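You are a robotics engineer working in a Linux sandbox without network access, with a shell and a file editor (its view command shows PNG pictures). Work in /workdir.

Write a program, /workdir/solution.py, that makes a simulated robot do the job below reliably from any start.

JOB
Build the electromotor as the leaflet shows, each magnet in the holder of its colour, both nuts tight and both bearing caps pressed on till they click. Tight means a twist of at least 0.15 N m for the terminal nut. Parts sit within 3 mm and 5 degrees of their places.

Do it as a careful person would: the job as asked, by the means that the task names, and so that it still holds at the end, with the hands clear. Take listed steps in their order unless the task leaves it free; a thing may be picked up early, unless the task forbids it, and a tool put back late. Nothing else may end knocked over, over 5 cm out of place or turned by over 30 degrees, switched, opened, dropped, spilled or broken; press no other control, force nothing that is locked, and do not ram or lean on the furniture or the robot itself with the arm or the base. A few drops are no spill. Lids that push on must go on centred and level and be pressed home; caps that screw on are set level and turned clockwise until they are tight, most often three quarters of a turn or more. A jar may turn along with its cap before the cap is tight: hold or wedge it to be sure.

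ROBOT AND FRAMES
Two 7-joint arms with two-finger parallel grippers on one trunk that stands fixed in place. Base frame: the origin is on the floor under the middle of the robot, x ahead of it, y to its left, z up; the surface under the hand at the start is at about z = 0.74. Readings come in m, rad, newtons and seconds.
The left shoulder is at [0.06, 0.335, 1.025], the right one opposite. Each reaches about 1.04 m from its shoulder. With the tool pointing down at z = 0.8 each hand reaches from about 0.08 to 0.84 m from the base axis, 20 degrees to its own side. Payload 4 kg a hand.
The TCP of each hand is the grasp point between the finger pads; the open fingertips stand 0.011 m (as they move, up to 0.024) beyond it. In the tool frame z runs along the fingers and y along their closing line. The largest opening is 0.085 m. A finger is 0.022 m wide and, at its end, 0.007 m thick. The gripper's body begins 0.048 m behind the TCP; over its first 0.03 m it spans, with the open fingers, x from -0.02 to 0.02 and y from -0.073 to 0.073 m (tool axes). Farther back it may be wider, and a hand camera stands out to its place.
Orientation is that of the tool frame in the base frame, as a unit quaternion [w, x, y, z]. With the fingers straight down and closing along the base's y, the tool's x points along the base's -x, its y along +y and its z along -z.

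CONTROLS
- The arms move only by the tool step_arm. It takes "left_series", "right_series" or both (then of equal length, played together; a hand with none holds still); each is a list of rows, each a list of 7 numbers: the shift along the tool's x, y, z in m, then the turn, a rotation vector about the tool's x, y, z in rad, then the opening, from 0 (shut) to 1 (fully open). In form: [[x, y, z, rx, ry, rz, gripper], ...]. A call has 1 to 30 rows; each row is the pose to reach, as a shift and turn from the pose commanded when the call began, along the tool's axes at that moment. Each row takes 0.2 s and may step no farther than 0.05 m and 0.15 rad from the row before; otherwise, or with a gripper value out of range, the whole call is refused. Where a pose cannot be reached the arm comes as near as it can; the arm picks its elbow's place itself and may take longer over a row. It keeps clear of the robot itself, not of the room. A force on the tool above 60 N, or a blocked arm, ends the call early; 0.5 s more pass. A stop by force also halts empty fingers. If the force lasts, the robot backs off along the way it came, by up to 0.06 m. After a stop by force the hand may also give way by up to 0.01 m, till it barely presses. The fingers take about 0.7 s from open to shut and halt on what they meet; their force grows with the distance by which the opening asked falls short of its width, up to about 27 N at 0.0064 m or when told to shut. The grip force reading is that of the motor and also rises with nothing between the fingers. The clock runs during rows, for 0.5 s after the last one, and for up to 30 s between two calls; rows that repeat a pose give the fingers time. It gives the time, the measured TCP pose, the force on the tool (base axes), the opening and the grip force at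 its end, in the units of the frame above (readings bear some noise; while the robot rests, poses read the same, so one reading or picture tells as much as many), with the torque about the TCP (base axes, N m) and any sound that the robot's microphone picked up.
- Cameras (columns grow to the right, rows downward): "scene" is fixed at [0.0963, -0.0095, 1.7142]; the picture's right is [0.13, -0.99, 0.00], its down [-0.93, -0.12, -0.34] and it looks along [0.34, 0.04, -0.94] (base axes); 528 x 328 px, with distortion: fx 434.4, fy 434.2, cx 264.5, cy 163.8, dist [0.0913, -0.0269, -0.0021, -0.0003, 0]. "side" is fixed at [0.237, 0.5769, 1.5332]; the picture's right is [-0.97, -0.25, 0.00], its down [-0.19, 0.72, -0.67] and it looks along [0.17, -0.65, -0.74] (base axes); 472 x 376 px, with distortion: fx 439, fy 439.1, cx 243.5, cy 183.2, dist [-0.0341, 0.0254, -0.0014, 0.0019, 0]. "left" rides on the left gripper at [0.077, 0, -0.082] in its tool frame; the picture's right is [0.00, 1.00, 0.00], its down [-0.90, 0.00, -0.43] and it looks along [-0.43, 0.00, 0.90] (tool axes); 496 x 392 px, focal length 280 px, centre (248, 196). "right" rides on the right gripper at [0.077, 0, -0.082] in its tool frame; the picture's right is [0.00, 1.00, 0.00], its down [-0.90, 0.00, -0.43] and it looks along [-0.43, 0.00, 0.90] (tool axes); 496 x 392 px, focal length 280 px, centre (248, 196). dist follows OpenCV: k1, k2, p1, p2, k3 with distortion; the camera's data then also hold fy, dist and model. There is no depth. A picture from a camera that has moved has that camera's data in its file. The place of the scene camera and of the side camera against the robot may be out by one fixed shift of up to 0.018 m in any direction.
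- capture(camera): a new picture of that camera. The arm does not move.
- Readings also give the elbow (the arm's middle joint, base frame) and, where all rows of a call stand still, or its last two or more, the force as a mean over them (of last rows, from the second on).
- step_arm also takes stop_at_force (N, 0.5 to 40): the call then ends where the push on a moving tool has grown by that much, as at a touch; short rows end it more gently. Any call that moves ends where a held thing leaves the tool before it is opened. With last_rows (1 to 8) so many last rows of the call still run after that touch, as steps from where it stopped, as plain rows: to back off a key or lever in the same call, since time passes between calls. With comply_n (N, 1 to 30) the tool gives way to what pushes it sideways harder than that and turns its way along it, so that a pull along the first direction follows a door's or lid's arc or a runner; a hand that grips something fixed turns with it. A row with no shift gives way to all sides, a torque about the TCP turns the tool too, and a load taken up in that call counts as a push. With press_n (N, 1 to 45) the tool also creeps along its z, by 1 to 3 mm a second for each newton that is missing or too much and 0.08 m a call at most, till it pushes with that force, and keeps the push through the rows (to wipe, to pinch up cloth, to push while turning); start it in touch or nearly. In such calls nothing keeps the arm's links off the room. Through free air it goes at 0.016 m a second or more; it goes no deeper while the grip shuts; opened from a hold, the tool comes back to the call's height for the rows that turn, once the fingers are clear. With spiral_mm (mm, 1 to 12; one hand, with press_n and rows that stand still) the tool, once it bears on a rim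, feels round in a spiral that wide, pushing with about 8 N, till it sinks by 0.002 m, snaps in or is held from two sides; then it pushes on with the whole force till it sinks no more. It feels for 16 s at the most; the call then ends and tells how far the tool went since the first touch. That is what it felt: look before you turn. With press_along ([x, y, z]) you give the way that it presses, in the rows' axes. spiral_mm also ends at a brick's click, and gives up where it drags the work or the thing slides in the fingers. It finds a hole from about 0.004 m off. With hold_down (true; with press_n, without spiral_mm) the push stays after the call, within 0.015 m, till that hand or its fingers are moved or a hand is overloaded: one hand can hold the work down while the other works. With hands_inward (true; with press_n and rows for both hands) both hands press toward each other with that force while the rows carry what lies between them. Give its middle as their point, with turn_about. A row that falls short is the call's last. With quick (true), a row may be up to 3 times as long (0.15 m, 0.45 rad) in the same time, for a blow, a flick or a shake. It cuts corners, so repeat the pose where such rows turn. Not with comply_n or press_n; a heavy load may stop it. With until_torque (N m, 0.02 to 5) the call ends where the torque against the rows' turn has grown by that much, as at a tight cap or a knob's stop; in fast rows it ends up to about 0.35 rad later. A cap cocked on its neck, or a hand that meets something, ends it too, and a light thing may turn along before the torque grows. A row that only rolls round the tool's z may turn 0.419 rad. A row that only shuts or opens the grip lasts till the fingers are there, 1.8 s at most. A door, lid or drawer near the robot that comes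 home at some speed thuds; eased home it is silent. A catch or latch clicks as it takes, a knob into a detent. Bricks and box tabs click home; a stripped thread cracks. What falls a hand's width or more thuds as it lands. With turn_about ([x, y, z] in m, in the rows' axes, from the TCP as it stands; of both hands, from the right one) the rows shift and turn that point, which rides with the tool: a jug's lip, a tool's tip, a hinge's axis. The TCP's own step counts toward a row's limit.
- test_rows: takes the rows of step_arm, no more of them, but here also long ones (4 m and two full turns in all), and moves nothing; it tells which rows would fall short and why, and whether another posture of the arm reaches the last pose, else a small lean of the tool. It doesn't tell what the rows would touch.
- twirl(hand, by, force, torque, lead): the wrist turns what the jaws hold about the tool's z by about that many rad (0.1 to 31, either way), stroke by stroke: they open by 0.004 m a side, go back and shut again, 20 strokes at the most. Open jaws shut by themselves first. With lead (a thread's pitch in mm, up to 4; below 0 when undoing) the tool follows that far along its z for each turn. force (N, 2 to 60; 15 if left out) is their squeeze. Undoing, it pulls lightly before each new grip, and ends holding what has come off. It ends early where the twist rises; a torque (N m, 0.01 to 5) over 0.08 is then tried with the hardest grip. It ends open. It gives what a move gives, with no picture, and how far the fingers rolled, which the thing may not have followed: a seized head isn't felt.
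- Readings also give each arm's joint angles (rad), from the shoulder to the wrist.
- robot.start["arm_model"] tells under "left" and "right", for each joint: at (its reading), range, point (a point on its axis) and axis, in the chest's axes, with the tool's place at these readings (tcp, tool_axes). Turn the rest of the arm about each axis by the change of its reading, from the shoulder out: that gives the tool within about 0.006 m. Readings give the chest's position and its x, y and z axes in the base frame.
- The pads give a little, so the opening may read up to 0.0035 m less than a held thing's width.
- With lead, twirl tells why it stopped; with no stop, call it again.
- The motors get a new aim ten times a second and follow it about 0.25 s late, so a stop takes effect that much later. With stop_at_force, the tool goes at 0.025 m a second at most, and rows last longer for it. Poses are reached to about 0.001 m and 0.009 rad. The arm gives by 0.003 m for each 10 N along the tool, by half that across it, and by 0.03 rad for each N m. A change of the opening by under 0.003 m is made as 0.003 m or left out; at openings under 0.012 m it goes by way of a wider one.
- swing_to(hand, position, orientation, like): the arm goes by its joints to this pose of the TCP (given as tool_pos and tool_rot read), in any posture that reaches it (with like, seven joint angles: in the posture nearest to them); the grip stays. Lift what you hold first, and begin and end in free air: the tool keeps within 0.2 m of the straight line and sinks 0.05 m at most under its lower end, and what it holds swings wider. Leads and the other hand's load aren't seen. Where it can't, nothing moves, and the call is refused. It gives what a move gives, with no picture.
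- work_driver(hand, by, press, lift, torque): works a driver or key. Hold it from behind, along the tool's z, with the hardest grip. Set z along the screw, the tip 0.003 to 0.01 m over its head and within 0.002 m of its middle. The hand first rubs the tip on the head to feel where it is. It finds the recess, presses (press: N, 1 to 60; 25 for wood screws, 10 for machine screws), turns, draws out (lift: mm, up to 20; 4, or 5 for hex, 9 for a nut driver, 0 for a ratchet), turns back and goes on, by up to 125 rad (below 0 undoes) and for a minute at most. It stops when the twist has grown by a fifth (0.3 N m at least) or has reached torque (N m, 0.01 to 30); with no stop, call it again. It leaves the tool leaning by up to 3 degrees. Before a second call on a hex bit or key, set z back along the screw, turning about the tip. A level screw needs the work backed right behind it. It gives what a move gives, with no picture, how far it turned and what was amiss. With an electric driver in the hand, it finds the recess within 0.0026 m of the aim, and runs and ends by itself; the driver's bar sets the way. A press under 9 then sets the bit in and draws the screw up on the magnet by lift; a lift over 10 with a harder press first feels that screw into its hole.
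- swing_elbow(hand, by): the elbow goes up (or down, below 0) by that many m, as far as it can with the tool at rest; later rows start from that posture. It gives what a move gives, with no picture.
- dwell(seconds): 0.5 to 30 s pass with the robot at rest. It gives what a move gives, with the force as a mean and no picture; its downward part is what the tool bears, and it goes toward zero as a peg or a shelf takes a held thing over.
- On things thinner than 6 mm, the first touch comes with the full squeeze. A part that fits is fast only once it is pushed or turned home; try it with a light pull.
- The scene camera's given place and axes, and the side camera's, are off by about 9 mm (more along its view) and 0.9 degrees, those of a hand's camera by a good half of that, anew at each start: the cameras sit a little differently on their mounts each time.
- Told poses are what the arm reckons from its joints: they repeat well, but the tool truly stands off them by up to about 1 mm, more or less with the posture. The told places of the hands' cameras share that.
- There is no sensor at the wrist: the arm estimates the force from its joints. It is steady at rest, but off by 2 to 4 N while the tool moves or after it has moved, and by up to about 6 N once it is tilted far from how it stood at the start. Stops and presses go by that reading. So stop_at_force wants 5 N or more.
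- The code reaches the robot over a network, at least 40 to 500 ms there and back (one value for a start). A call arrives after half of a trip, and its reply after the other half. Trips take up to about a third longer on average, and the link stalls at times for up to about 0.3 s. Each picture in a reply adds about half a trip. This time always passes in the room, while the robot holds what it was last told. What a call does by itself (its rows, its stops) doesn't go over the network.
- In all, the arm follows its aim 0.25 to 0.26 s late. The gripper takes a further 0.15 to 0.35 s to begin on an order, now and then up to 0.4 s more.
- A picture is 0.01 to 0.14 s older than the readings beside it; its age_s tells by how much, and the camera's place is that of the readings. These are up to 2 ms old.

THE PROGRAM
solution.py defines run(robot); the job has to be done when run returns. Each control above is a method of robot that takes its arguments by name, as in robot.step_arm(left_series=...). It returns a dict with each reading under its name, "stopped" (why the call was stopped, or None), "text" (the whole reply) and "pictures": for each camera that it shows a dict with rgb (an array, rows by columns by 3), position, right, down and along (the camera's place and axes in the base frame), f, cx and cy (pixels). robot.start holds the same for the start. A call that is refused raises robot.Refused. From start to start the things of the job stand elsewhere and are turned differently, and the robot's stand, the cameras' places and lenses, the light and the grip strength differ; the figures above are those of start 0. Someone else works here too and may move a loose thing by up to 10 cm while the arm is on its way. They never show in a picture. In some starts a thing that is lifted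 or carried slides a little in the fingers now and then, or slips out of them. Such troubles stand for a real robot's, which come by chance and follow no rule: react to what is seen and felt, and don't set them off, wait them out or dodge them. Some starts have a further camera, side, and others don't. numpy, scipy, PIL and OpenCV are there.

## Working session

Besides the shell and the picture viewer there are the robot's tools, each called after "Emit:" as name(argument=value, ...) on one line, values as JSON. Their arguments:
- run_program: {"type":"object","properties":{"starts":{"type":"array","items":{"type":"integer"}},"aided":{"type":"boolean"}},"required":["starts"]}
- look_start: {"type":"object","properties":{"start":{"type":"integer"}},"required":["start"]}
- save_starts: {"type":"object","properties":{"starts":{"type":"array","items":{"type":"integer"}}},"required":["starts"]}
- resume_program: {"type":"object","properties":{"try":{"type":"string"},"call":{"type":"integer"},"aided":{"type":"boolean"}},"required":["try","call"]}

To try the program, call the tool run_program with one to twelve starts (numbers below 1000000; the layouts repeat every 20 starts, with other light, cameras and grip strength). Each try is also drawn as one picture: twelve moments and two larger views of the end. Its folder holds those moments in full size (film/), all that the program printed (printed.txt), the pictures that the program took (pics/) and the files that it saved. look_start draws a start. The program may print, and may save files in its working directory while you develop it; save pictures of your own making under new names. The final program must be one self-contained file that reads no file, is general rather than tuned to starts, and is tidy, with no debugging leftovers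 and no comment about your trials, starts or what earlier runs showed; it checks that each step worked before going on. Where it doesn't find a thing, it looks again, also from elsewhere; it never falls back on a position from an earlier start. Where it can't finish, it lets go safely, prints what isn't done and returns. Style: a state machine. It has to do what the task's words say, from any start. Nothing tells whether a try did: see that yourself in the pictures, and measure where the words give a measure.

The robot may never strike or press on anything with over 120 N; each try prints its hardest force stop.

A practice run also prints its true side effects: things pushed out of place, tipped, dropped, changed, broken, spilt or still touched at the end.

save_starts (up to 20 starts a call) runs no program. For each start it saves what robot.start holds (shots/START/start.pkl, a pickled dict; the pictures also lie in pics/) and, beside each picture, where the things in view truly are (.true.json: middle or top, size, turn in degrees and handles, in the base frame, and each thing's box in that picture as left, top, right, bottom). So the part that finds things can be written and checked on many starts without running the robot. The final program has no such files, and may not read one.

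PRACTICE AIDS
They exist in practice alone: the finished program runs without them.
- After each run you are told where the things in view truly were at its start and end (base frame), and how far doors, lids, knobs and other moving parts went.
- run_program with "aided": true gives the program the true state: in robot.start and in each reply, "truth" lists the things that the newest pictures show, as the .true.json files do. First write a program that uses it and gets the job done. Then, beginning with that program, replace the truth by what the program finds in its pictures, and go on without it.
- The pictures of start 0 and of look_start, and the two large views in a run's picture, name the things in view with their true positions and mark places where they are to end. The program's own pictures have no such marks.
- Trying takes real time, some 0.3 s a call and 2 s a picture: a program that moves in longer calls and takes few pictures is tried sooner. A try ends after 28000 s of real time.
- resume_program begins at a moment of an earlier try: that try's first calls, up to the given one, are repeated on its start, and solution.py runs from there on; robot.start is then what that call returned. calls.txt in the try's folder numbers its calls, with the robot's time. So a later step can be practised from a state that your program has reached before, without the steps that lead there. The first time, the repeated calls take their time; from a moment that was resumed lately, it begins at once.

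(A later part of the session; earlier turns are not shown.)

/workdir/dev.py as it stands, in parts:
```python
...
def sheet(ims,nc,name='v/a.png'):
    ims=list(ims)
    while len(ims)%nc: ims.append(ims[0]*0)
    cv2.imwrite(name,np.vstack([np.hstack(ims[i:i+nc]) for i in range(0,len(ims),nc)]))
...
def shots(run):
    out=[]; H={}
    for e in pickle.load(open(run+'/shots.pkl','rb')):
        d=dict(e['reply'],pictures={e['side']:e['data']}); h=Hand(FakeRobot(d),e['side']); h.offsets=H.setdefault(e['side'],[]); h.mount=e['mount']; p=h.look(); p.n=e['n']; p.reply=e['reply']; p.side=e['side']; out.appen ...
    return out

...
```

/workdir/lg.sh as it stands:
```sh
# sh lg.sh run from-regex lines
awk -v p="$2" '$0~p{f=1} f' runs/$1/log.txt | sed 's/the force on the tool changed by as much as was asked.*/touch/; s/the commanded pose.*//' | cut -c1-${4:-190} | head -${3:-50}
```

Emit:
run_program(starts=[0,1,2,3,5,6,7,14,19,20], aided=true)

```text
start 0: the program ran to its end; ended at 716 s after 284 calls; force stops 0; side effects: none; picture: runs/021_start0/film.png
truly, at the start (base frame, m): bearing post middle [0.34, 0.27, 0.789], turned -90.0 degrees; bearing post middle [0.34, 0.205, 0.789], turned -90.0 degrees; wound armature middle [0.51, -0.173, 0.787], turned 0.0 degrees; red magnet block middle [0.49, 0.275, 0.785], turned -90.0 degrees; blue magnet block middle [0.49, 0.2, 0.785], turned -90.0 degrees; brush holder middle [0.394, -0.115, 0.79], turned -90.0 degrees; brush holder middle [0.394, -0.17, 0.79], turned -90.0 degrees; bearing cap middle [0.41, 0.27, 0.772], turned -90.0 degrees; bearing cap middle [0.41, 0.205, 0.772], turned -90.0 degrees; terminal nut middle [0.33, -0.23, 0.772], turned -90.0 degrees; terminal nut middle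 [0.395, -0.23, 0.772], turned -90.0 degrees; electromotor leaflet middle [0.727, -0.065, 0.873], turned -97.0 degrees; motor base middle [0.42, 0.035, 0.786], turned -90.0 degrees; electromotor board middle [0.425, 0.025, 0.765], turned -90.0 degrees
truly, at the end (base frame, m): bearing post middle [0.421, 0.09, 0.805], turned -90.0 degrees; bearing post middle [0.42, -0.023, 0.805], turned -90.0 degrees; wound armature middle [0.421, 0.037, 0.819], turned 0.0 degrees; red magnet block middle [0.394, 0.045, 0.815], turned -91.0 degrees; blue magnet block middle [0.446, 0.045, 0.815], turned -91.0 degrees; brush holder middle [0.39, -0.003, 0.806], turned -90.0 degrees; brush holder middle [0.451, -0.003, 0.806], turned 91.0 degrees; bearing cap middle [0.421, 0.09, 0.832], turned -90.0 degrees; bearing cap middle [0.42, -0.023, 0.832], turned -90.0 degrees; terminal nut middle [0.464, -0.003, 0.8], turned -177.0 degrees; terminal nut middle [0.376, -0.003, 0.8], turned -119.0 degrees; motor base middle [0.42, 0.035, 0.786], turned -90.0 degrees; electromotor board middle [0.425, 0.025, 0.765], turned -90.0 degrees; electromotor leaflet middle [0.727, -0.065, 0.873], turned -97.0 degrees
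robot time 716.2 real 430 calls 284

start 1: the program ran to its end; ended at 668 s after 305 calls; force stops 0; side effects: none; picture: runs/021_start1/film.png
truly, at the start (base frame, m): bearing post middle [0.39, 0.17, 0.789], turned -90.0 degrees; bearing post middle [0.39, 0.105, 0.789], turned -90.0 degrees; wound armature middle [0.56, -0.273, 0.787], turned 0.0 degrees; red magnet block middle [0.54, 0.175, 0.785], turned -90.0 degrees; blue magnet block middle [0.54, 0.1, 0.785], turned -90.0 degrees; brush holder middle [0.444, -0.215, 0.79], turned -90.0 degrees; brush holder middle [0.444, -0.27, 0.79], turned -90.0 degrees; bearing cap middle [0.46, 0.17, 0.772], turned -90.0 degrees; bearing cap middle [0.46, 0.105, 0.772], turned -90.0 degrees; terminal nut middle [0.38, -0.33, 0.772], turned -90.0 degrees; terminal nut middle [0.445, -0.33, 0.772], turned -90.0 degrees; motor base middle [0.47, -0.065, 0.786], turned -90.0 degrees; electromotor board middle [0.475, -0.075, 0.765], turned -90.0 degrees
truly, at the end (base frame, m): bearing post middle [0.47, -0.011, 0.805], turned -90.0 degrees; bearing post middle [0.47, -0.123, 0.805], turned -90.0 degrees; wound armature middle [0.47, -0.063, 0.819], turned 0.0 degrees; red magnet block middle [0.444, -0.055, 0.815], turned -89.0 degrees; blue magnet block middle [0.496, -0.056, 0.815], turned -90.0 degrees; brush holder middle [0.44, -0.104, 0.806], turned -89.0 degrees; brush holder middle [0.5, -0.103, 0.806], turned 90.0 degrees; bearing cap middle [0.47, -0.011, 0.832], turned -90.0 degrees; bearing cap middle [0.47, -0.123, 0.832], turned -90.0 degrees; terminal nut middle [0.514, -0.103, 0.8], turned -155.0 degrees; terminal nut middle [0.426, -0.103, 0.8], turned -121.0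 degrees; motor base middle [0.47, -0.065, 0.786], turned -90.0 degrees; electromotor board middle [0.475, -0.075, 0.765], turned -90.0 degrees; electromotor leaflet middle [0.793, -0.076, 0.873], turned -105.0 degrees
trouble: the right arm was stopped: stopped in row 3 (right hand): the held thing left the tool; the commanded pose is now the measured one
trouble: the armature is not between the fingers
slid [ 0.01 -0.09 -2.81  0.28  0.15 -0.09] 0.8621495327102804
robot time 668.3 real 431 calls 305

start 2: the program ran to its end; ended at 761 s after 296 calls; force stops 0; side effects: none; picture: runs/021_start2/film.png
truly, at the start (base frame, m): bearing post middle [0.39, 0.22, 0.789], turned -90.0 degrees; bearing post middle [0.39, 0.155, 0.789], turned -90.0 degrees; wound armature middle [0.56, -0.223, 0.787], turned 0.0 degrees; red magnet block middle [0.54, 0.225, 0.785], turned -90.0 degrees; blue magnet block middle [0.54, 0.15, 0.785], turned -90.0 degrees; brush holder middle [0.444, -0.165, 0.79], turned -90.0 degrees; brush holder middle [0.444, -0.22, 0.79], turned -90.0 degrees; bearing cap middle [0.46, 0.22, 0.772], turned -90.0 degrees; bearing cap middle [0.46, 0.155, 0.772], turned -90.0 degrees; terminal nut middle [0.38, -0.28, 0.772], turned -90.0 degrees; terminal nut middle [0.445, -0.28, 0.772], turned -90.0 degrees; motor base middle [0.47, -0.015, 0.786], turned -90.0 degrees; electromotor board middle [0.475, -0.025, 0.765], turned -90.0 degrees
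truly, at the end (base frame, m): bearing post middle [0.47, 0.04, 0.805], turned -90.0 degrees; bearing post middle [0.47, -0.073, 0.805], turned -91.0 degrees; wound armature middle [0.47, -0.013, 0.819], turned 0.0 degrees; red magnet block middle [0.444, -0.005, 0.815], turned -90.0 degrees; blue magnet block middle [0.496, -0.005, 0.815], turned -91.0 degrees; brush holder middle [0.44, -0.053, 0.806], turned -90.0 degrees; brush holder middle [0.5, -0.053, 0.806], turned 89.0 degrees; bearing cap middle [0.47, 0.04, 0.832], turned -90.0 degrees; bearing cap middle [0.47, -0.073, 0.832], turned -91.0 degrees; terminal nut middle [0.514, -0.053, 0.8], turned -160.0 degrees; terminal nut middle [0.426, -0.053, 0.8], turned -102.0 degrees; motor base middle [0.47, -0.015, 0.786], turned -90.0 degrees; electromotor board middle [0.475, -0.025, 0.765], turned -90.0 degrees; electromotor leaflet middle [0.785, 0.06, 0.873], turned -100.0 degrees
trouble: the bearing post does not go into its seat
slid [-0.23 -0.06 -2.02  0.18  0.31  0.08] 0.9074550128534704
slid [-0.36 -0.25 -1.3  -0.01 -2.11 -0.22] 0.8345864661654135
robot time 760.3 real 482 calls 296

start 3: the program ran to its end; ended at 683 s after 284 calls; force stops 0; side effects: none; picture: runs/021_start3/film.png
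truly, at the start (base frame, m): bearing post middle [0.34, 0.27, 0.789], turned -90.0 degrees; bearing post middle [0.34, 0.205, 0.789], turned -90.0 degrees; wound armature middle [0.51, -0.173, 0.787], turned 0.0 degrees; red magnet block middle [0.49, 0.275, 0.785], turned -90.0 degrees; blue magnet block middle [0.49, 0.2, 0.785], turned -90.0 degrees; brush holder middle [0.394, -0.115, 0.79], turned -90.0 degrees; brush holder middle [0.394, -0.17, 0.79], turned -90.0 degrees; bearing cap middle [0.41, 0.27, 0.772], turned -90.0 degrees; bearing cap middle [0.41, 0.205, 0.772], turned -90.0 degrees; terminal nut middle [0.33, -0.23, 0.772], turned -90.0 degrees; terminal nut middle [0.395, -0.23, 0.772], turned -90.0 degrees; electromotor leaflet middle [0.732, 0.142, 0.873], turned -101.0 degrees; motor base middle [0.42, 0.035, 0.786], turned -90.0 degrees; electromotor board middle [0.425, 0.025, 0.765], turned -90.0 degrees
truly, at the end (base frame, m): bearing post middle [0.42, 0.09, 0.805], turned -90.0 degrees; bearing post middle [0.42, -0.023, 0.805], turned -90.0 degrees; wound armature middle [0.42, 0.037, 0.819], turned 0.0 degrees; red magnet block middle [0.394, 0.045, 0.815], turned -90.0 degrees; blue magnet block middle [0.446, 0.045, 0.815], turned -90.0 degrees; brush holder middle [0.39, -0.004, 0.806], turned -89.0 degrees; brush holder middle [0.451, -0.003, 0.806], turned 91.0 degrees; bearing cap middle [0.42, 0.09, 0.832], turned -90.0 degrees; bearing cap middle [0.42, -0.023, 0.832], turned -90.0 degrees; terminal nut middle [0.464, -0.003, 0.8], turned -159.0 degrees; terminal nut middle [0.376, -0.003, 0.8], turned -118.0 degrees; motor base middle [0.42, 0.035, 0.786], turned -90.0 degrees; electromotor board middle [0.425,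 0.025, 0.765], turned -90.0 degrees; electromotor leaflet middle [0.732, 0.142, 0.873], turned -101.0 degrees
robot time 683.1 real 423 calls 284

start 5: the program ran to its end; ended at 660 s after 285 calls; force stops 0; side effects: none; picture: runs/021_start5/film.png
truly, at the start (base frame, m): bearing post middle [0.34, 0.22, 0.789], turned -90.0 degrees; bearing post middle [0.34, 0.155, 0.789], turned -90.0 degrees; wound armature middle [0.51, -0.223, 0.787], turned 0.0 degrees; red magnet block middle [0.49, 0.225, 0.785], turned -90.0 degrees; blue magnet block middle [0.49, 0.15, 0.785], turned -90.0 degrees; brush holder middle [0.394, -0.165, 0.79], turned -90.0 degrees; brush holder middle [0.394, -0.22, 0.79], turned -90.0 degrees; bearing cap middle [0.41, 0.22, 0.772], turned -90.0 degrees; bearing cap middle [0.41, 0.155, 0.772], turned -90.0 degrees; terminal nut middle [0.33, -0.28, 0.772], turned -90.0 degrees; terminal nut middle [0.395, -0.28, 0.772], turned -90.0 degrees; motor base middle [0.42, -0.015, 0.786], turned -90.0 degrees; electromotor board middle [0.425, -0.025, 0.765], turned -90.0 degrees; electromotor leaflet middle [0.704, 0.101, 0.873], turned -93.0 degrees
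truly, at the end (base frame, m): bearing post middle [0.42, 0.039, 0.805], turned -90.0 degrees; bearing post middle [0.42, -0.073, 0.805], turned -90.0 degrees; wound armature middle [0.42, -0.013, 0.819], turned 0.0 degrees; red magnet block middle [0.394, -0.006, 0.815], turned -91.0 degrees; blue magnet block middle [0.446, -0.005, 0.815], turned -90.0 degrees; brush holder middle [0.39, -0.054, 0.806], turned -90.0 degrees; brush holder middle [0.451, -0.054, 0.806], turned 91.0 degrees; bearing cap middle [0.42, 0.039, 0.832], turned -90.0 degrees; bearing cap middle [0.42, -0.073, 0.832], turned -90.0 degrees; terminal nut middle [0.464, -0.053, 0.8], turned -160.0 degrees; terminal nut middle [0.376, -0.054, 0.8], turned -88.0 degrees; electromotor leaflet middle [0.704, 0.101, 0.873], turned -93.0 degrees; motor base middle [0.42, -0.015, 0.786], turned -90.0 degrees; electromotor board middle [0.425, -0.025, 0.765], turned -90.0 degrees
robot time 660.2 real 416 calls 285

start 6: the program ran to its end; ended at 678 s after 294 calls; force stops 0; side effects: none; picture: runs/021_start6/film.png
truly, at the start (base frame, m): bearing post middle [0.34, 0.27, 0.789], turned -90.0 degrees; bearing post middle [0.34, 0.205, 0.789], turned -90.0 degrees; wound armature middle [0.51, -0.173, 0.787], turned 0.0 degrees; red magnet block middle [0.49, 0.275, 0.785], turned -90.0 degrees; blue magnet block middle [0.49, 0.2, 0.785], turned -90.0 degrees; brush holder middle [0.394, -0.115, 0.79], turned -90.0 degrees; brush holder middle [0.394, -0.17, 0.79], turned -90.0 degrees; bearing cap middle [0.41, 0.27, 0.772], turned -90.0 degrees; bearing cap middle [0.41, 0.205, 0.772], turned -90.0 degrees; terminal nut middle [0.33, -0.23, 0.772], turned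 -90.0 degrees; terminal nut middle [0.395, -0.23, 0.772], turned -90.0 degrees; motor base middle [0.42, 0.035, 0.786], turned -90.0 degrees; electromotor board middle [0.425, 0.025, 0.765], turned -90.0 degrees; electromotor leaflet middle [0.7, 0.084, 0.873], turned -91.0 degrees
truly, at the end (base frame, m): bearing post middle [0.421, 0.09, 0.805], turned -90.0 degrees; bearing post middle [0.42, -0.023, 0.805], turned -90.0 degrees; wound armature middle [0.421, 0.036, 0.819], turned -1.0 degrees; red magnet block middle [0.394, 0.045, 0.815], turned -90.0 degrees; blue magnet block middle [0.446, 0.045, 0.815], turned -90.0 degrees; brush holder middle [0.39, -0.004, 0.806], turned -90.0 degrees; brush holder middle [0.451, -0.003, 0.806], turned 90.0 degrees; bearing cap middle [0.421, 0.09, 0.832], turned -90.0 degrees; bearing cap middle [0.42, -0.023, 0.832], turned -90.0 degrees; terminal nut middle [0.464, -0.003, 0.8], turned -179.0 degrees; terminal nut middle [0.376, -0.003, 0.8], turned -120.0 degrees; motor base middle [0.42, 0.035, 0.786], turned -90.0 degrees; electromotor board middle [0.425, 0.025, 0.765], turned -90.0 degrees; electromotor leaflet middle [0.7, 0.084, 0.873], turned -91.0 degrees
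slid [-0.44 -0.03 -1.95 -0.1  -0.86 -0.39] 0.8461538461538461
robot time 678.2 real 433 calls 294

start 7: the program ran to its end; ended at 610 s after 289 calls; force stops 0; side effects: none; picture: runs/021_start7/film.png
truly, at the start (base frame, m): bearing post middle [0.39, 0.22, 0.789], turned -90.0 degrees; bearing post middle [0.39, 0.155, 0.789], turned -90.0 degrees; wound armature middle [0.56, -0.223, 0.787], turned 0.0 degrees; red magnet block middle [0.54, 0.225, 0.785], turned -90.0 degrees; blue magnet block middle [0.54, 0.15, 0.785], turned -90.0 degrees; brush holder middle [0.444, -0.165, 0.79], turned -90.0 degrees; brush holder middle [0.444, -0.22, 0.79], turned -90.0 degrees; bearing cap middle [0.46, 0.22, 0.772], turned -90.0 degrees; bearing cap middle [0.46, 0.155, 0.772], turned -90.0 degrees; terminal nut middle [0.38, -0.28, 0.772], turned -90.0 degrees; terminal nut middle [0.445, -0.28, 0.772], turned -90.0 degrees; motor base middle [0.47, -0.015, 0.786], turned -90.0 degrees; electromotor board middle [0.475, -0.025, 0.765], turned -90.0 degrees; electromotor leaflet middle [0.793, 0.054, 0.873], turned -79.0 degrees
truly, at the end (base frame, m): bearing post middle [0.471, 0.04, 0.805], turned -90.0 degrees; bearing post middle [0.47, -0.073, 0.805], turned -90.0 degrees; wound armature middle [0.471, -0.013, 0.819], turned 0.0 degrees; red magnet block middle [0.444, -0.005, 0.815], turned -91.0 degrees; blue magnet block middle [0.496, -0.005, 0.815], turned -90.0 degrees; brush holder middle [0.44, -0.053, 0.806], turned -91.0 degrees; brush holder middle [0.5, -0.053, 0.806], turned 90.0 degrees; bearing cap middle [0.471, 0.04, 0.832], turned -90.0 degrees; bearing cap middle [0.47, -0.073, 0.832], turned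 -90.0 degrees; terminal nut middle [0.514, -0.053, 0.8], turned -162.0 degrees; terminal nut middle [0.426, -0.053, 0.8], turned -98.0 degrees; motor base middle [0.47, -0.015, 0.786], turned -90.0 degrees; electromotor board middle [0.475, -0.025, 0.765], turned -90.0 degrees; electromotor leaflet middle [0.793, 0.054, 0.873], turned -79.0 degrees
slid [-1.56 -0.15 -2.18  0.2  -4.89 -0.24] 0.8853932584269663
slid [-0.28 -0.02  1.76  0.02  0.4   0.04] 0.8658892128279884
slid [ 0.09  0.32 -5.29 -0.98  0.3  -0.24] 0.7919049714034316
robot time 610.1 real 399 calls 289

start 14: the program ran to its end; ended at 657 s after 287 calls; force stops 0; side effects: none; picture: runs/021_start14/film.png
truly, at the start (base frame, m): bearing post middle [0.39, 0.27, 0.789], turned -90.0 degrees; bearing post middle [0.39, 0.205, 0.789], turned -90.0 degrees; wound armature middle [0.56, -0.173, 0.787], turned 0.0 degrees; red magnet block middle [0.54, 0.275, 0.785], turned -90.0 degrees; blue magnet block middle [0.54, 0.2, 0.785], turned -90.0 degrees; brush holder middle [0.444, -0.115, 0.79], turned -90.0 degrees; brush holder middle [0.444, -0.17, 0.79], turned -90.0 degrees; bearing cap middle [0.46, 0.27, 0.772], turned -90.0 degrees; bearing cap middle [0.46, 0.205, 0.772], turned -90.0 degrees; terminal nut middle [0.38, -0.23, 0.772], turned -90.0 degrees; terminal nut middle [0.445, -0.23, 0.772], turned -90.0 degrees; motor base middle [0.47, 0.035, 0.786], turned -90.0 degrees; electromotor board middle [0.475, 0.025, 0.765], turned -90.0 degrees; electromotor leaflet middle [0.785, 0.149, 0.873], turned -89.0 degrees
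truly, at the end (base frame, m): bearing post middle [0.471, 0.09, 0.805], turned -90.0 degrees; bearing post middle [0.471, -0.023, 0.805], turned -90.0 degrees; wound armature middle [0.471, 0.036, 0.819], turned 0.0 degrees; red magnet block middle [0.445, 0.045, 0.815], turned -91.0 degrees; blue magnet block middle [0.497, 0.045, 0.815], turned -90.0 degrees; brush holder middle [0.441, -0.003, 0.806], turned -91.0 degrees; brush holder middle [0.501, -0.003, 0.806], turned 90.0 degrees; bearing cap middle [0.471, 0.09, 0.832], turned -90.0 degrees; bearing cap middle [0.471, -0.023, 0.832], turned -90.0 degrees; terminal nut middle [0.514, -0.003, 0.8], turned -177.0 degrees; terminal nut middle [0.426, -0.003, 0.8], turned -100.0 degrees; motor base middle [0.47, 0.035, 0.786], turned -90.0 degrees; electromotor board middle [0.475, 0.025, 0.765], turned -90.0 degrees; electromotor leaflet middle [0.785, 0.149, 0.873], turned -89.0 degrees
robot time 657.1 real 407 calls 287

start 19: the program ran to its end; ended at 701 s after 287 calls; force stops 0; side effects: none; picture: runs/021_start19/film.png
truly, at the start (base frame, m): bearing post middle [0.39, 0.22, 0.789], turned -90.0 degrees; bearing post middle [0.39, 0.155, 0.789], turned -90.0 degrees; wound armature middle [0.56, -0.223, 0.787], turned 0.0 degrees; red magnet block middle [0.54, 0.225, 0.785], turned -90.0 degrees; blue magnet block middle [0.54, 0.15, 0.785], turned -90.0 degrees; brush holder middle [0.444, -0.165, 0.79], turned -90.0 degrees; brush holder middle [0.444, -0.22, 0.79], turned -90.0 degrees; bearing cap middle [0.46, 0.22, 0.772], turned -90.0 degrees; bearing cap middle [0.46, 0.155, 0.772], turned -90.0 degrees; terminal nut middle [0.38, -0.28, 0.772],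 turned -90.0 degrees; terminal nut middle [0.445, -0.28, 0.772], turned -90.0 degrees; motor base middle [0.47, -0.015, 0.786], turned -90.0 degrees; electromotor board middle [0.475, -0.025, 0.765], turned -90.0 degrees; electromotor leaflet middle [0.779, -0.074, 0.873], turned -80.0 degrees
truly, at the end (base frame, m): bearing post middle [0.471, 0.039, 0.805], turned -90.0 degrees; bearing post middle [0.47, -0.073, 0.805], turned -90.0 degrees; wound armature middle [0.471, -0.014, 0.819], turned 0.0 degrees; red magnet block middle [0.445, -0.005, 0.815], turned -90.0 degrees; blue magnet block middle [0.496, -0.005, 0.815], turned -90.0 degrees; brush holder middle [0.44, -0.053, 0.806], turned -90.0 degrees; brush holder middle [0.501, -0.053, 0.806], turned 90.0 degrees; bearing cap middle [0.471, 0.039, 0.832], turned -90.0 degrees; bearing cap middle [0.47, -0.073, 0.832], turned -90.0 degrees; terminal nut middle [0.514, -0.054, 0.8], turned -166.0 degrees; terminal nut middle [0.426, -0.053, 0.8], turned -86.0 degrees; motor base middle [0.47, -0.015, 0.786], turned -90.0 degrees; electromotor board middle [0.475, -0.025, 0.765], turned -90.0 degrees; electromotor leaflet middle [0.779, -0.074, 0.873], turned -80.0 degrees
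robot time 701.1 real 431 calls 287

start 20: the program ran to its end; ended at 699 s after 285 calls; force stops 0; side effects: none; picture: runs/021_start20/film.png
truly, at the start (base frame, m): bearing post middle [0.34, 0.27, 0.789], turned -90.0 degrees; bearing post middle [0.34, 0.205, 0.789], turned -90.0 degrees; wound armature middle [0.51, -0.173, 0.787], turned 0.0 degrees; red magnet block middle [0.49, 0.275, 0.785], turned -90.0 degrees; blue magnet block middle [0.49, 0.2, 0.785], turned -90.0 degrees; brush holder middle [0.394, -0.115, 0.79], turned -90.0 degrees; brush holder middle [0.394, -0.17, 0.79], turned -90.0 degrees; bearing cap middle [0.41, 0.27, 0.772], turned -90.0 degrees; bearing cap middle [0.41, 0.205, 0.772], turned -90.0 degrees; terminal nut middle [0.33, -0.23, 0.772], turned -90.0 degrees; terminal nut middle [0.395, -0.23, 0.772], turned -90.0 degrees; motor base middle [0.42, 0.035, 0.786], turned -90.0 degrees; electromotor board middle [0.425, 0.025, 0.765], turned -90.0 degrees; electromotor leaflet middle [0.727, -0.065, 0.873], turned -97.0 degrees
truly, at the end (base frame, m): bearing post middle [0.421, 0.09, 0.805], turned -90.0 degrees; bearing post middle [0.42, -0.023, 0.805], turned -90.0 degrees; wound armature middle [0.421, 0.037, 0.819], turned 0.0 degrees; red magnet block middle [0.531, 0.262, 0.77], turned -113.0 degrees; blue magnet block middle [0.49, 0.2, 0.785], turned -90.0 degrees; brush holder middle [0.39, -0.003, 0.806], turned -90.0 degrees; brush holder middle [0.45, -0.002, 0.806], turned 90.0 degrees; bearing cap middle [0.421, 0.09, 0.832], turned -91.0 degrees; bearing cap middle [0.42, -0.023, 0.832], turned -90.0 degrees; terminal nut middle [0.464, -0.003, 0.8], turned -158.0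 degrees; terminal nut middle [0.376, -0.003, 0.8], turned -118.0 degrees; motor base middle [0.42, 0.035, 0.786], turned -90.0 degrees; electromotor board middle [0.425, 0.025, 0.765], turned -90.0 degrees; electromotor leaflet middle [0.727, -0.065, 0.873], turned -97.0 degrees
trouble: the terminal nut is not where it was
slid [-0.16  0.03 -1.86 -0.29 -0.38 -0.15] 0.8131634819532909
trouble: the left arm was stopped: stopped in row 4 (left hand): the held thing left the tool; the commanded pose is now the measured one
trouble: the left arm can't reach its goal
trouble: the left arm can't reach its goal
trouble: the left arm can't reach its goal
trouble: the left arm can't reach its goal
trouble: the left arm can't reach its goal
trouble: the left arm can't reach its goal
not done: red magnet
not done: blue magnet
robot time 698.5 real 427 calls 285
```

```bash
cd /workdir; python3 an.py 021
```

```text
021_start0 11 placed; max z 1.4 tilt 2.5 minsup 0.61 | 
021_start1 11 placed; max z 0.9 tilt 1.6 minsup 0.71 | the right arm was stopped: stopped in row 3 (right hand): the held thing left the tool; the commanded pose is now the measured one @203; the armature is not between the fingers @211; armature taken 19 mm off @222; bearing cap slid [ 0.01 -0.09 -2.81  0.28  0.15 -0.09] 0.86214 @258
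021_start14 11 placed; max z 1.2 tilt 3.3 minsup 0.70 | 
021_start19 11 placed; max z 0.7 tilt 2.3 minsup 0.64 | 
021_start2 11 placed; max z 1.2 tilt 1.7 minsup 0.68 | spiral bearing post @56; the bearing post does not go into its seat @56; bearing post slid [-0.23 -0.06 -2.02  0.18  0.31  0.08] 0.90745 @61; spiral bearing post @65; brush holder slid [-0.36 -0.25 -1.3  -0.01 -2.11 -0.22] 0.83458 @98
021_start20 9 placed; max z 1.0 tilt 2.4 minsup 0.65 | spiral bearing post @56; the terminal nut is not where it was @148; bearing cap slid [-0.16  0.03 -1.86 -0.29 -0.38 -0.15] 0.81316 @230; the left arm was stopped: stopped in row 4 (left hand): the held thing left the tool; the commanded pose is now the measured one @266; the left arm can't reach its goal @271; the left arm can't reach its goal @273; the left arm can't reach its goal @275; the left arm can't reach its goal @277; the left arm can't reach its goal @279; the left arm can't reach its goal @281
021_start3 11 placed; max z 1.2 tilt 3.5 minsup 0.70 | 
021_start5 11 placed; max z 1.5 tilt 3.5 minsup 0.58 | 
021_start6 11 placed; max z 1.4 tilt 2.3 minsup 0.74 | bearing cap slid [-0.44 -0.03 -1.95 -0.1  -0.86 -0.39] 0.84615 @230; spiral blue magnet @286
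021_start7 11 placed; max z 1.8 tilt 1.9 minsup 0.68 | brush holder slid [-1.56 -0.15 -2.18  0.2  -4.89 -0.24] 0.88539 @89; terminal nut slid [-0.28 -0.02  1.76  0.02  0.4   0.04] 0.86588 @158; armature slid [ 0.09  0.32 -5.29 -0.98  0.3  -0.24] 0.79190 @206
```

```bash
cd /workdir && sh lg.sh 021_start20 "grasp call 26" 30 220; echo; sh lg.sh 021_start20 "approach call 148" 14 220; echo;  sh lg.sh 021_start1 "align call 203" 42 220; echo; sh lg.sh 021_start2 "align call 5" 26 220
```

```text
grasp call 261 t=664.2 red magnet left [  64.2  240.9  112.7    0.     0.1 -177.6] open 46.0 wrist -11
   [264 shot 61]
     refine grasp part moved [ 0.56  0.05  0.69  0.    0.   -0.15] 0.74
   [266 shot 62]
     refine grasp part moved [ 0.05 -0.6   0.    0.    0.   -0.07] 0.78
align call 266 t=671.6 red magnet left [  62.9  239.5   47.3   -0.1    0.1 -179.5] open 30.0 wrist -10
   [267 step_arm t=673.6] stopped in row 4 (left hand): the held thing left the tool; 
trouble: the left arm was stopped: stopped in row 4 (left hand): the held thing left the tool; 
recover call 267 t=673.6 red magnet left [  63.   239.3  134.8    0.1    0.  -179.5] open 0.0 wrist -10
   [268 shot 63]
choose call 269 t=675.9 red magnet left [  63.1  239.2  134.9   -0.1    0.2 -179.5] open 36.9 wrist -10
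search call 269 t=675.9 red magnet left [  63.1  239.2  134.9   -0.1    0.2 -179.5] open 36.9 wrist -10
   [271 shot 64]
     seen magnet r2 [111, 226, 5] 158 s0.75; magnet r0 [69, 165, 20] 1 s0.81
choose call 271 t=677.7 red magnet left [ 24.6 270.2 219.9  -0.3  -0.1 180. ] open 85.1 wrist -5
approach call 271 t=677.7 red magnet left [ 24.6 270.2 219.9  -0.3  -0.1 180. ] open 85.1 wrist -5
   [272 step_arm t=683.4] left hand out of reach, approached as far as the arm can: row 19 (row 19: joint 4 at its end (1 is at the shoulder); short by 0.004 m and 0.122 rad)
trouble: the left arm can't reach its goal
recover call 272 t=683.4 red magnet left [ 77.1 241.5 195.4 -16.8 -85.5 -42.7] open 46.4 wrist 38
   [273 shot 65]
choose call 273 t=683.4 red magnet left [ 77.1 241.2 195.2 -16.9 -85.4 -42.7] open 46.4 wrist 38
approach call 273 t=683.4 red magnet left [ 77.1 241.2 195.2 -16.9 -85.4 -42.7] open 46.4 wrist 38
   [274 step_arm t=685.0] left hand out of reach, approached as far as the arm can: row 1 (row 1: joint 4 at its end (1 is at the shoulder); short by 0.003 m and 0.122 rad)
trouble: the left arm can't reach its goal
recover call 274 t=685.0 red magnet left [ 78.  242.  195.  -17.2 -85.4 -42.3] open 46.4 wrist 41
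   [275 shot 66]
choose call 275 t=685.0 red magnet left [ 77.8 242.1 195.4 -17.2 -85.4 -42.4] open 46.4 wrist 41
approach call 275 t=685.0 red magnet left [ 77.8 242.1 195.4 -17.2 -85.4 -42.4] open 46.4 wrist 41
   [276 step_arm t=686.5] left hand out of reach, approached as far as the arm can: row 1 (row 1: joint 4 at its end (1 is at the shoulder); short by 0.003 m and 0.122 rad)
trouble: the left arm can't reach its goal

approach call 148 t=368.9 terminal nut right [ -44.6  -37.5  100.9    0.2   -0.2 -163.8] open 34.8 wrist 8
   [152 shot 37]
     seen 
trouble: the terminal nut is not where it was
recover call 152 t=379.6 terminal nut right [ -98.  -245.7  112.3  -32.   -94.   -74.9] open 40.1 wrist 1
   [153 shot 38]
choose call 153 t=379.6 terminal nut right [ -98.  -245.7  112.3  -32.   -94.   -74.9] open 40.1 wrist 1
search call 153 t=379.6 terminal nut right [ -98.  -245.7  112.3  -32.   -94.   -74.9] open 40.1 wrist 1
   [156 shot 39]
     seen al nut r0 [-92, -265, 7] -0 s0.92; mature r0 [88, -211, 22] 0 s0.74
choose call 156 t=386.7 terminal nut right [  25.1 -268.8  220.4   -0.2   -0.4 -179.9] open 85.1 wrist 6
approach call 156 t=386.7 terminal nut right [  25.1 -268.8  220.4   -0.2   -0.4 -179.9] open 85.1 wrist 6
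   [158 shot 40]
     seen al nut r0 [-92, -264, 7] 14 s0.90

align call 203 t=506.0 armature right [  89.8 -199.    39.5   -0.2    0.1  -90.3] open 37.6 wrist 98
   [205 step_arm t=509.1] stopped in row 3 (right hand): the held thing left the tool; 
trouble: the right arm was stopped: stopped in row 3 (right hand): the held thing left the tool; 
recover call 205 t=509.1 armature right [  61.8 -132.6  123.6   -0.1   -0.1  -90.3] open 0.0 wrist 87
   [206 shot 45]
choose call 207 t=511.2 armature right [  61.8 -132.6  123.7   -0.1    0.   -90.3] open 44.5 wrist 87
search call 207 t=511.2 armature right [  61.8 -132.6  123.7   -0.1    0.   -90.3] open 44.5 wrist 87
   [209 shot 46]
     seen mature r0 [80, -191, 22] 1 s0.42
choose call 209 t=514.5 armature right [  24.8 -270.1  219.9    0.4   -0.2 -179.9] open 85.1 wrist 22
approach call 209 t=514.5 armature right [  24.8 -270.1  219.9    0.4   -0.2 -179.9] open 85.1 wrist 22
   [211 shot 47]
     seen ng cap r2 [91, -266, 15] -49 s0.36; mature r0 [81, -192, 22] 1 s0.45
grasp call 211 t=518.4 armature right [  80.1 -180.8  111.    -0.1    0.3  -89.6] open 54.3 wrist 94
   [214 shot 48]
     refine grasp part moved [-0.08  0.01 -0.73  0.    0.    0.52] 0.39
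trouble: the armature is not between the fingers
recover call 214 t=523.4 armature right [  80.1 -182.1   39.2   -0.2   -0.2  -89.2] open 54.3 wrist 96
   [215 shot 49]
choose call 215 t=523.4 armature right [  80.1 -182.1   39.4   -0.1   -0.2  -89.2] open 54.3 wrist 96
approach call 215 t=523.4 armature right [  80.1 -182.1   39.4   -0.1   -0.2  -89.2] open 54.3 wrist 96
   [217 shot 50]
     seen ng cap r2 [90, -266, 15] -122 s0.35; mature r0 [81, -191, 22] 1 s0.42
grasp call 217 t=525.4 armature right [  80.  -181.6  108.6   -0.1   -0.2  -89.1] open 54.3 wrist 95
   [220 shot 51]
     refine grasp part moved [ 0.04 -0.   -0.02  0.    0.    0.56] 0.42
   [222 shot 52]
     refine grasp part moved [-0.09 -0.11  0.    0.    0.    0.85] 0.29
align call 222 t=532.8 armature right [  80.5 -181.4   39.4    0.1    0.3  -89.6] open 37.6 wrist 96
   [226 shot 53]
     in hand [-0.06  0.    0.03] [ 0.1   0.04 -0.05] 0.87
     refine find_base_again base moved [-0.01  0.46  0.43 -0.   -0.   -0.06] 0.93
insert call 226 t=538.7 armature right [  0.4   9.8  99.2   0.6   0.2 -91.7] open 37.6 wrist 69
   [227 step_arm t=542.4] stopped in row 9 (right hand): touch
     press 12 {} [ 0.87  0.19 -0.23 -0.65  0.05  0.25] F [ 0.9 -3.7  9. ] open 37.199999999999996
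release call 228 t=544.7 armature right [  0.8  10.6  71.1  -0.4  -0.2 -91.3] open 37.2 wrist 69
   [231 shot 54]
     refine find_base_again base moved [-0.16 -0.29 -0.16 -0.   -0.   -0.03] 0.94
     refine release part moved [-0.    0.    0.17 -0.6  -0.97 -0.26] 0.71
placed armature [-0.    0.    0.17 -0.6  -0.97 -0.26] 0.7074074074074074
choose call 231 t=547.6 bearing cap right [  0.7   9.4 110.4   0.1   0.6 -91.2] open 44.8 wrist 68
approach call 233 t=552.9 bearing cap left [  24.9  269.9  219.2   -0.2    0.1 -179.7] open 85.1 wrist -17

align call 52 t=98.2 bearing post left [ -79.1  235.2   46.6   -0.1   -0.3 -179.9] open 12.0 wrist -23
   [56 shot 20]
     in hand [-0.33 -0.01  0.34] [0.05 0.12 0.02] 0.94
     refine find_base_again base moved [-0.16  0.2  -0.41 -0.   -0.   -0.06] 0.87
insert call 56 t=105.8 bearing post left [ -0.2  55.3  86.6  -0.    0.1 179.7] open 12.0 wrist -39
   [57 step_arm t=110.2] stopped in row 10 (left hand): touch
     press 12 {} [-0.9   0.08  2.91 -0.14  0.02 -0.1 ] F [-3.4  0.1 12.2] open 12.0
   [59 step_arm t=129.8] the left tool went since the first touch: [-0.0002, 0.0003, 0.0]
     press 16 {'spiral_mm': 2} [-0.89  0.25  2.91  0.32  0.14 -1.25] F [ 0.4 -1.2  7.9] open 12.0
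trouble: the bearing post does not go into its seat
recover call 59 t=129.8 bearing post left [  0.7  54.8  65.3  -0.1   0.6 178.6] open 12.0 wrist -37
   [60 shot 21]
align call 61 t=131.5 bearing post left [ -2.3  56.9  79.7   0.2  -0.2 179.7] open 12.0 wrist -39
   [65 shot 22]
     in hand [-0.35  0.01 -2.02] [0.18 0.31 0.08] 0.91
slid [-0.23 -0.06 -2.02  0.18  0.31  0.08] 0.9074550128534704
     refine find_base_again base moved [-0.7   0.81  0.02 -0.   -0.   -0.07] 0.89
insert call 65 t=137.2 bearing post left [  1.   53.8  86.6  -0.2   0.6 179.7] open 12.0 wrist -38
   [66 step_arm t=140.7] stopped in row 7 (left hand): touch
     press 12 {} [-0.83  0.46  4.87  0.16 -0.02  0.5 ] F [0.9 1.3 2.5] open 12.0
   [68 step_arm t=160.8] the left tool went since the first touch: [-0.0003, 0.0002, 0.0]
     press 16 {'spiral_mm': 2} [-0.82  0.56  0.87  0.62  0.33 -0.87] F [2.4 0.3 8.3] open 12.0
release call 68 t=160.8 bearing post left [  0.2  54.7  65.2   0.    0.8 178.9] open 12.0 wrist -37
   [71 shot 23]
     refine find_base_again base moved [-0.05 -0.7  -0.16  0.    0.    0.09] 0.9
     refine release part moved [ 0.67  0.11  1.    0.26 -1.61 -0.29] 0.86
```

View /workdir/runs/021_start20/film.png

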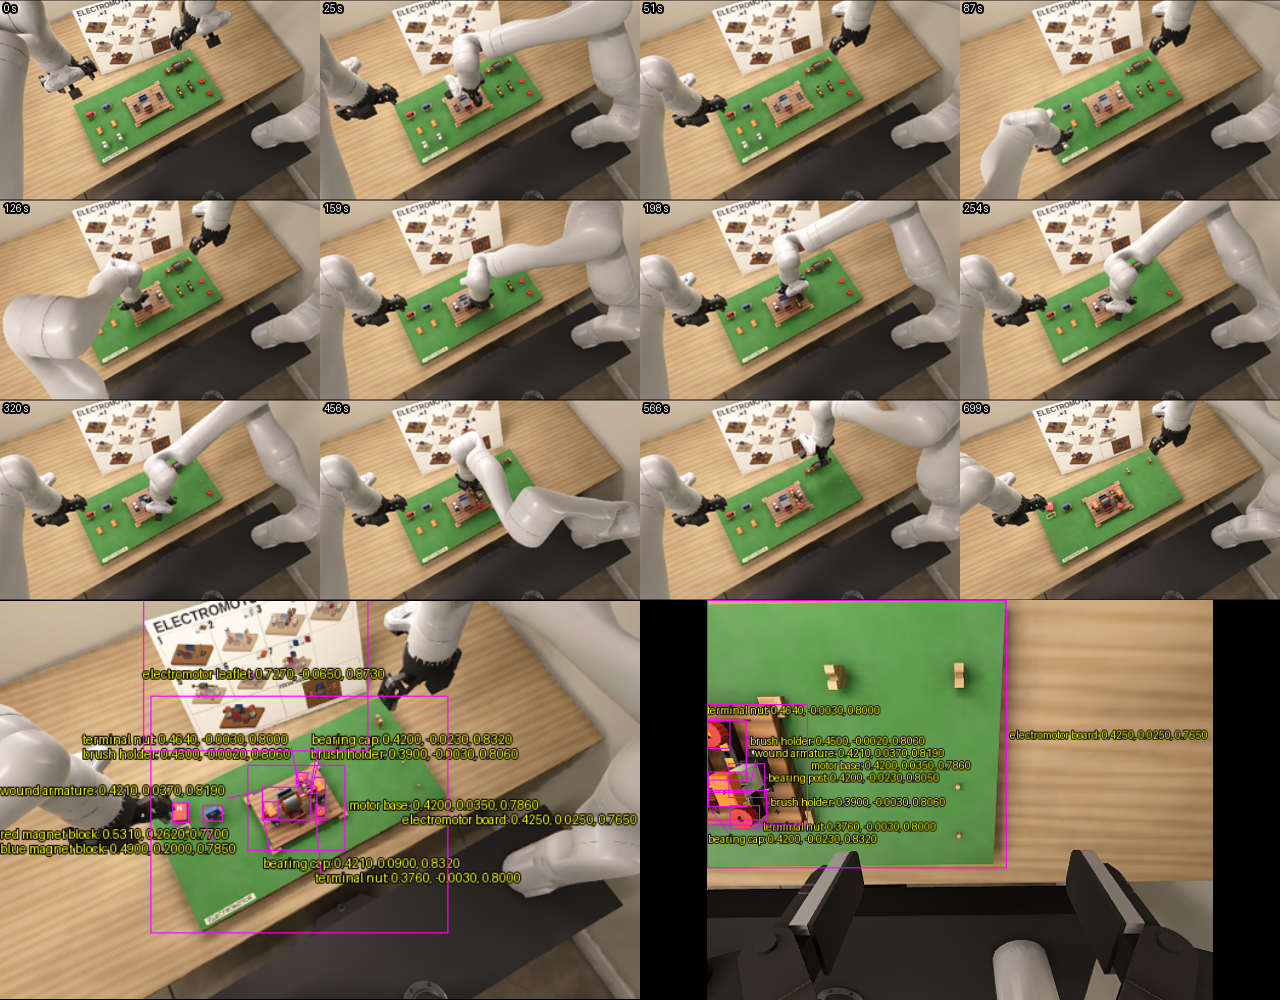

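```bash
cd /workdir && sh lg.sh 021_start20 "align call 5" 16 200; echo; sh lg.sh 021_start7 "grasp call 15" 18 200; echo; sh lg.sh 021_start6 "align call 28" 16 200;  grep -B1 -A0 "al nut r[12]" runs/021_start20/log.txt | cut -c1-250
```

```text
align call 52 t=95.1 bearing post left [-79.5 235.2  47.    0.4  -0.  179.6] open 12.0 wrist -21
   [56 shot 20]
     in hand [-0.19  0.01  0.2 ] [-0.05 -0.02 -0.14] 0.83
     refine find_base_again base moved [ 0.28  0.13  0.21 -0.    0.   -0.03] 0.92
insert call 56 t=102.5 bearing post left [ -0.4  55.3  87.6   0.3  -0.2 177.7] open 12.0 wrist -42
   [57 step_arm t=106.1] stopped in row 8 (left hand): touch
     press 12 {} [ 0.06 -0.5   5.76 -0.42  0.1   0.39] F [-0.4 -2.2  2.7] open 12.0
   [59 step_arm t=125.9] the left tool went since the first touch: [0.0001, 0.0, -0.0038]
     press 16 {'spiral_mm': 2} [ 0.17 -0.03 -0.25  0.15  0.08  1.19] F [ 0.1 -5.4  7.4] open 12.0
release call 59 t=125.9 bearing post left [  0.5  55.2  62.6   0.4  -0.2 178.9] open 12.0 wrist -42
   [62 shot 21]
     refine find_base_again base moved [-0.36  0.13 -0.22 -0.    0.   -0.14] 0.93
     refine release part moved [-1.01 -0.09  0.96 -0.23  2.41 -0.39] 0.87
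placed bearing post [-1.01 -0.09  0.96 -0.23  2.41 -0.39] 0.8709677419354839
choose call 62 t=129.2 brush holder left [ -1.2  56.9 103.5   1.   -0.5 178.1] open 19.2 wrist -40
approach call 65 t=135.5 brush holder right [  25.5 -270.4  219.4   -0.4   -0.3 -180. ] open 85.1 wrist -17

grasp call 153 t=319.6 terminal nut right [ -87.2 -265.9  112.2    0.1    0.2 -179.7] open 40.0 wrist 37
   [156 shot 39]
     refine grasp part moved [-0.2   0.01 -0.59  0.    0.    0.08] 0.97
   [158 shot 40]
     refine grasp part moved [ 0.02 -0.63  0.    0.    0.   -0.02] 0.92
align call 158 t=327.1 terminal nut right [ -87.9 -265.7   30.9   -0.2   -0.1 -164.4] open 22.9 wrist 62
   [162 shot 41]
     in hand [-0.45 -0.01  1.76] [0.02 0.4  0.04] 0.87
slid [-0.28 -0.02  1.76  0.02  0.4   0.04] 0.8658892128279884
     refine find_base_again base moved [ 0.27  0.06 -0.02  0.    0.   -0.1 ] 0.9
insert call 162 t=333.5 terminal nut right [ 44.  -38.6  79.4   0.1   0.  150. ] open 22.9 wrist -21
   [163 step_arm t=336.5] stopped in row 8 (right hand): touch
     press 5 {} [0.49 0.19 5.96 0.26 0.01 0.1 ] F [-2.5 -2.5  4. ] open 22.9
screw call 164 t=338.7 terminal nut right [ 44.3 -38.1  63.7   0.7  -0.5 150.1] open 22.9 wrist -19
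tighten call 192 t=453.9 terminal nut right [ 43.3 -37.   56.6   0.6  -0.1 112.3] open 23.6 wrist -62
   [195 twirl t=470.4] fingers rolled: 0.175 | strokes: 2 | stopped: the twist at the wrist rose to the torque asked for
release call 195 t=470.4 terminal nut right [  44.   -37.8   56.4   -0.4    0.2 -179. ] open 35.3 wrist -3
   [198 shot 42]

align call 282 t=655.4 blue magnet left [  75.   166.    47.3    0.2    0.  -179. ] open 30.0 wrist -21
   [286 shot 65]
     in hand [-1.55 -0.01  2.46] [-0.4  -1.22  0.67] 0.93
     refine find_base_again base moved [ 0.07  0.05  0.27  0.   -0.   -0.02] 0.8
insert call 286 t=661.7 blue magnet left [  33.    11.1  100.6   -0.1    0.5 -179.8] open 30.0 wrist -39
   [287 step_arm t=664.8] stopped in row 7 (left hand): touch
     press 10 {} [-0.19 -0.65  8.84 -0.04  0.26 -0.12] F [-3.9  4.1 10.5] open 30.0
   [289 step_arm t=670.3] the left tool went since the first touch: [-0.0008, 0.0011, -0.0098] | stopped in row 8 (left hand): it sank and bears again, or is held from two sides; 
     press 14 {'spiral_mm': 2} [-0.5  -0.4  -0.84 -0.5  -0.43  0.11] F [-0.4  1.2 -0.1] open 30.0
release call 289 t=670.3 blue magnet left [  31.8   10.1   77.9    0.8   -0.5 -179.7] open 30.0 wrist -40
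   [292 shot 66]
     refine find_base_again base moved [ 0.12 -0.07 -0.03 -0.    0.    0.  ] 0.8
     refine release part moved [-0.37 -0.52  1.18 -1.5   1.05  0.34] 0.74
placed blue magnet [-0.37 -0.52  1.18 -1.5   1.05  0.34] 0.7391304347826086
choose call 292 t=673.1  left [  31.6   10.4  122.8    0.7   -0.3 -179.6] open 36.7 wrist -39
inspect call 292 t=673.1  left [  31.6   10.4  122.8    0.7   -0.3 -179.6] open 36.7 wrist -39
   [103 shot 32]
     seen al nut r0 [-25, -265, 7] 1 s0.94; al nut r1 [-87, -269, 12] -157 s0.37
```

```bash
cd /workdir && cat > sv2.py <<'E'
# python3 sv2.py run:shot[:x0,y0,x1,y1] ... ncols
from dev import *
ims=[]; C={}
for a in sys.argv[1:-1]:
    f=a.split(':'); E=C.setdefault(f[0],None) or pickle.load(open(f'runs/{f[0]}/shots.pkl','rb')); C[f[0]]=E
    im=np.ascontiguousarray(E[int(f[1])]['data']['rgb'][...,::-1])
    if len(f)>2: x0,y0,x1,y1=eval(f[2]); im=im[y0:y1,x0:x1]
    sc=min(496/im.shape[1],392/im.shape[0]); im=cv2.resize(im,None,fx=sc,fy=sc,interpolation=cv2.INTER_CUBIC)[:392,:496]
    o=np.zeros((392,496,3),np.uint8); o[:im.shape[0],:im.shape[1]]=im; cv2.putText(o,f[0][-7:]+':'+f[1],(4,16),0,0.55,(255,255,255),2); ims.append(o)
sheet(ims,int(sys.argv[-1]))
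E
grep -A8 "grasp call 15" runs/021_start7/log.txt | grep shot; python3 sv2.py 021_start1:45 021_start1:46 021_start1:47 021_start1:48 021_start20:63 021_start20:64 021_start7:38:170,150,330,290 021_start7:39:170,150,330,290 021_start7:40:170,150,330,290 3
```

```text
   [156 shot 39]
   [158 shot 40]
   [162 shot 41]
```

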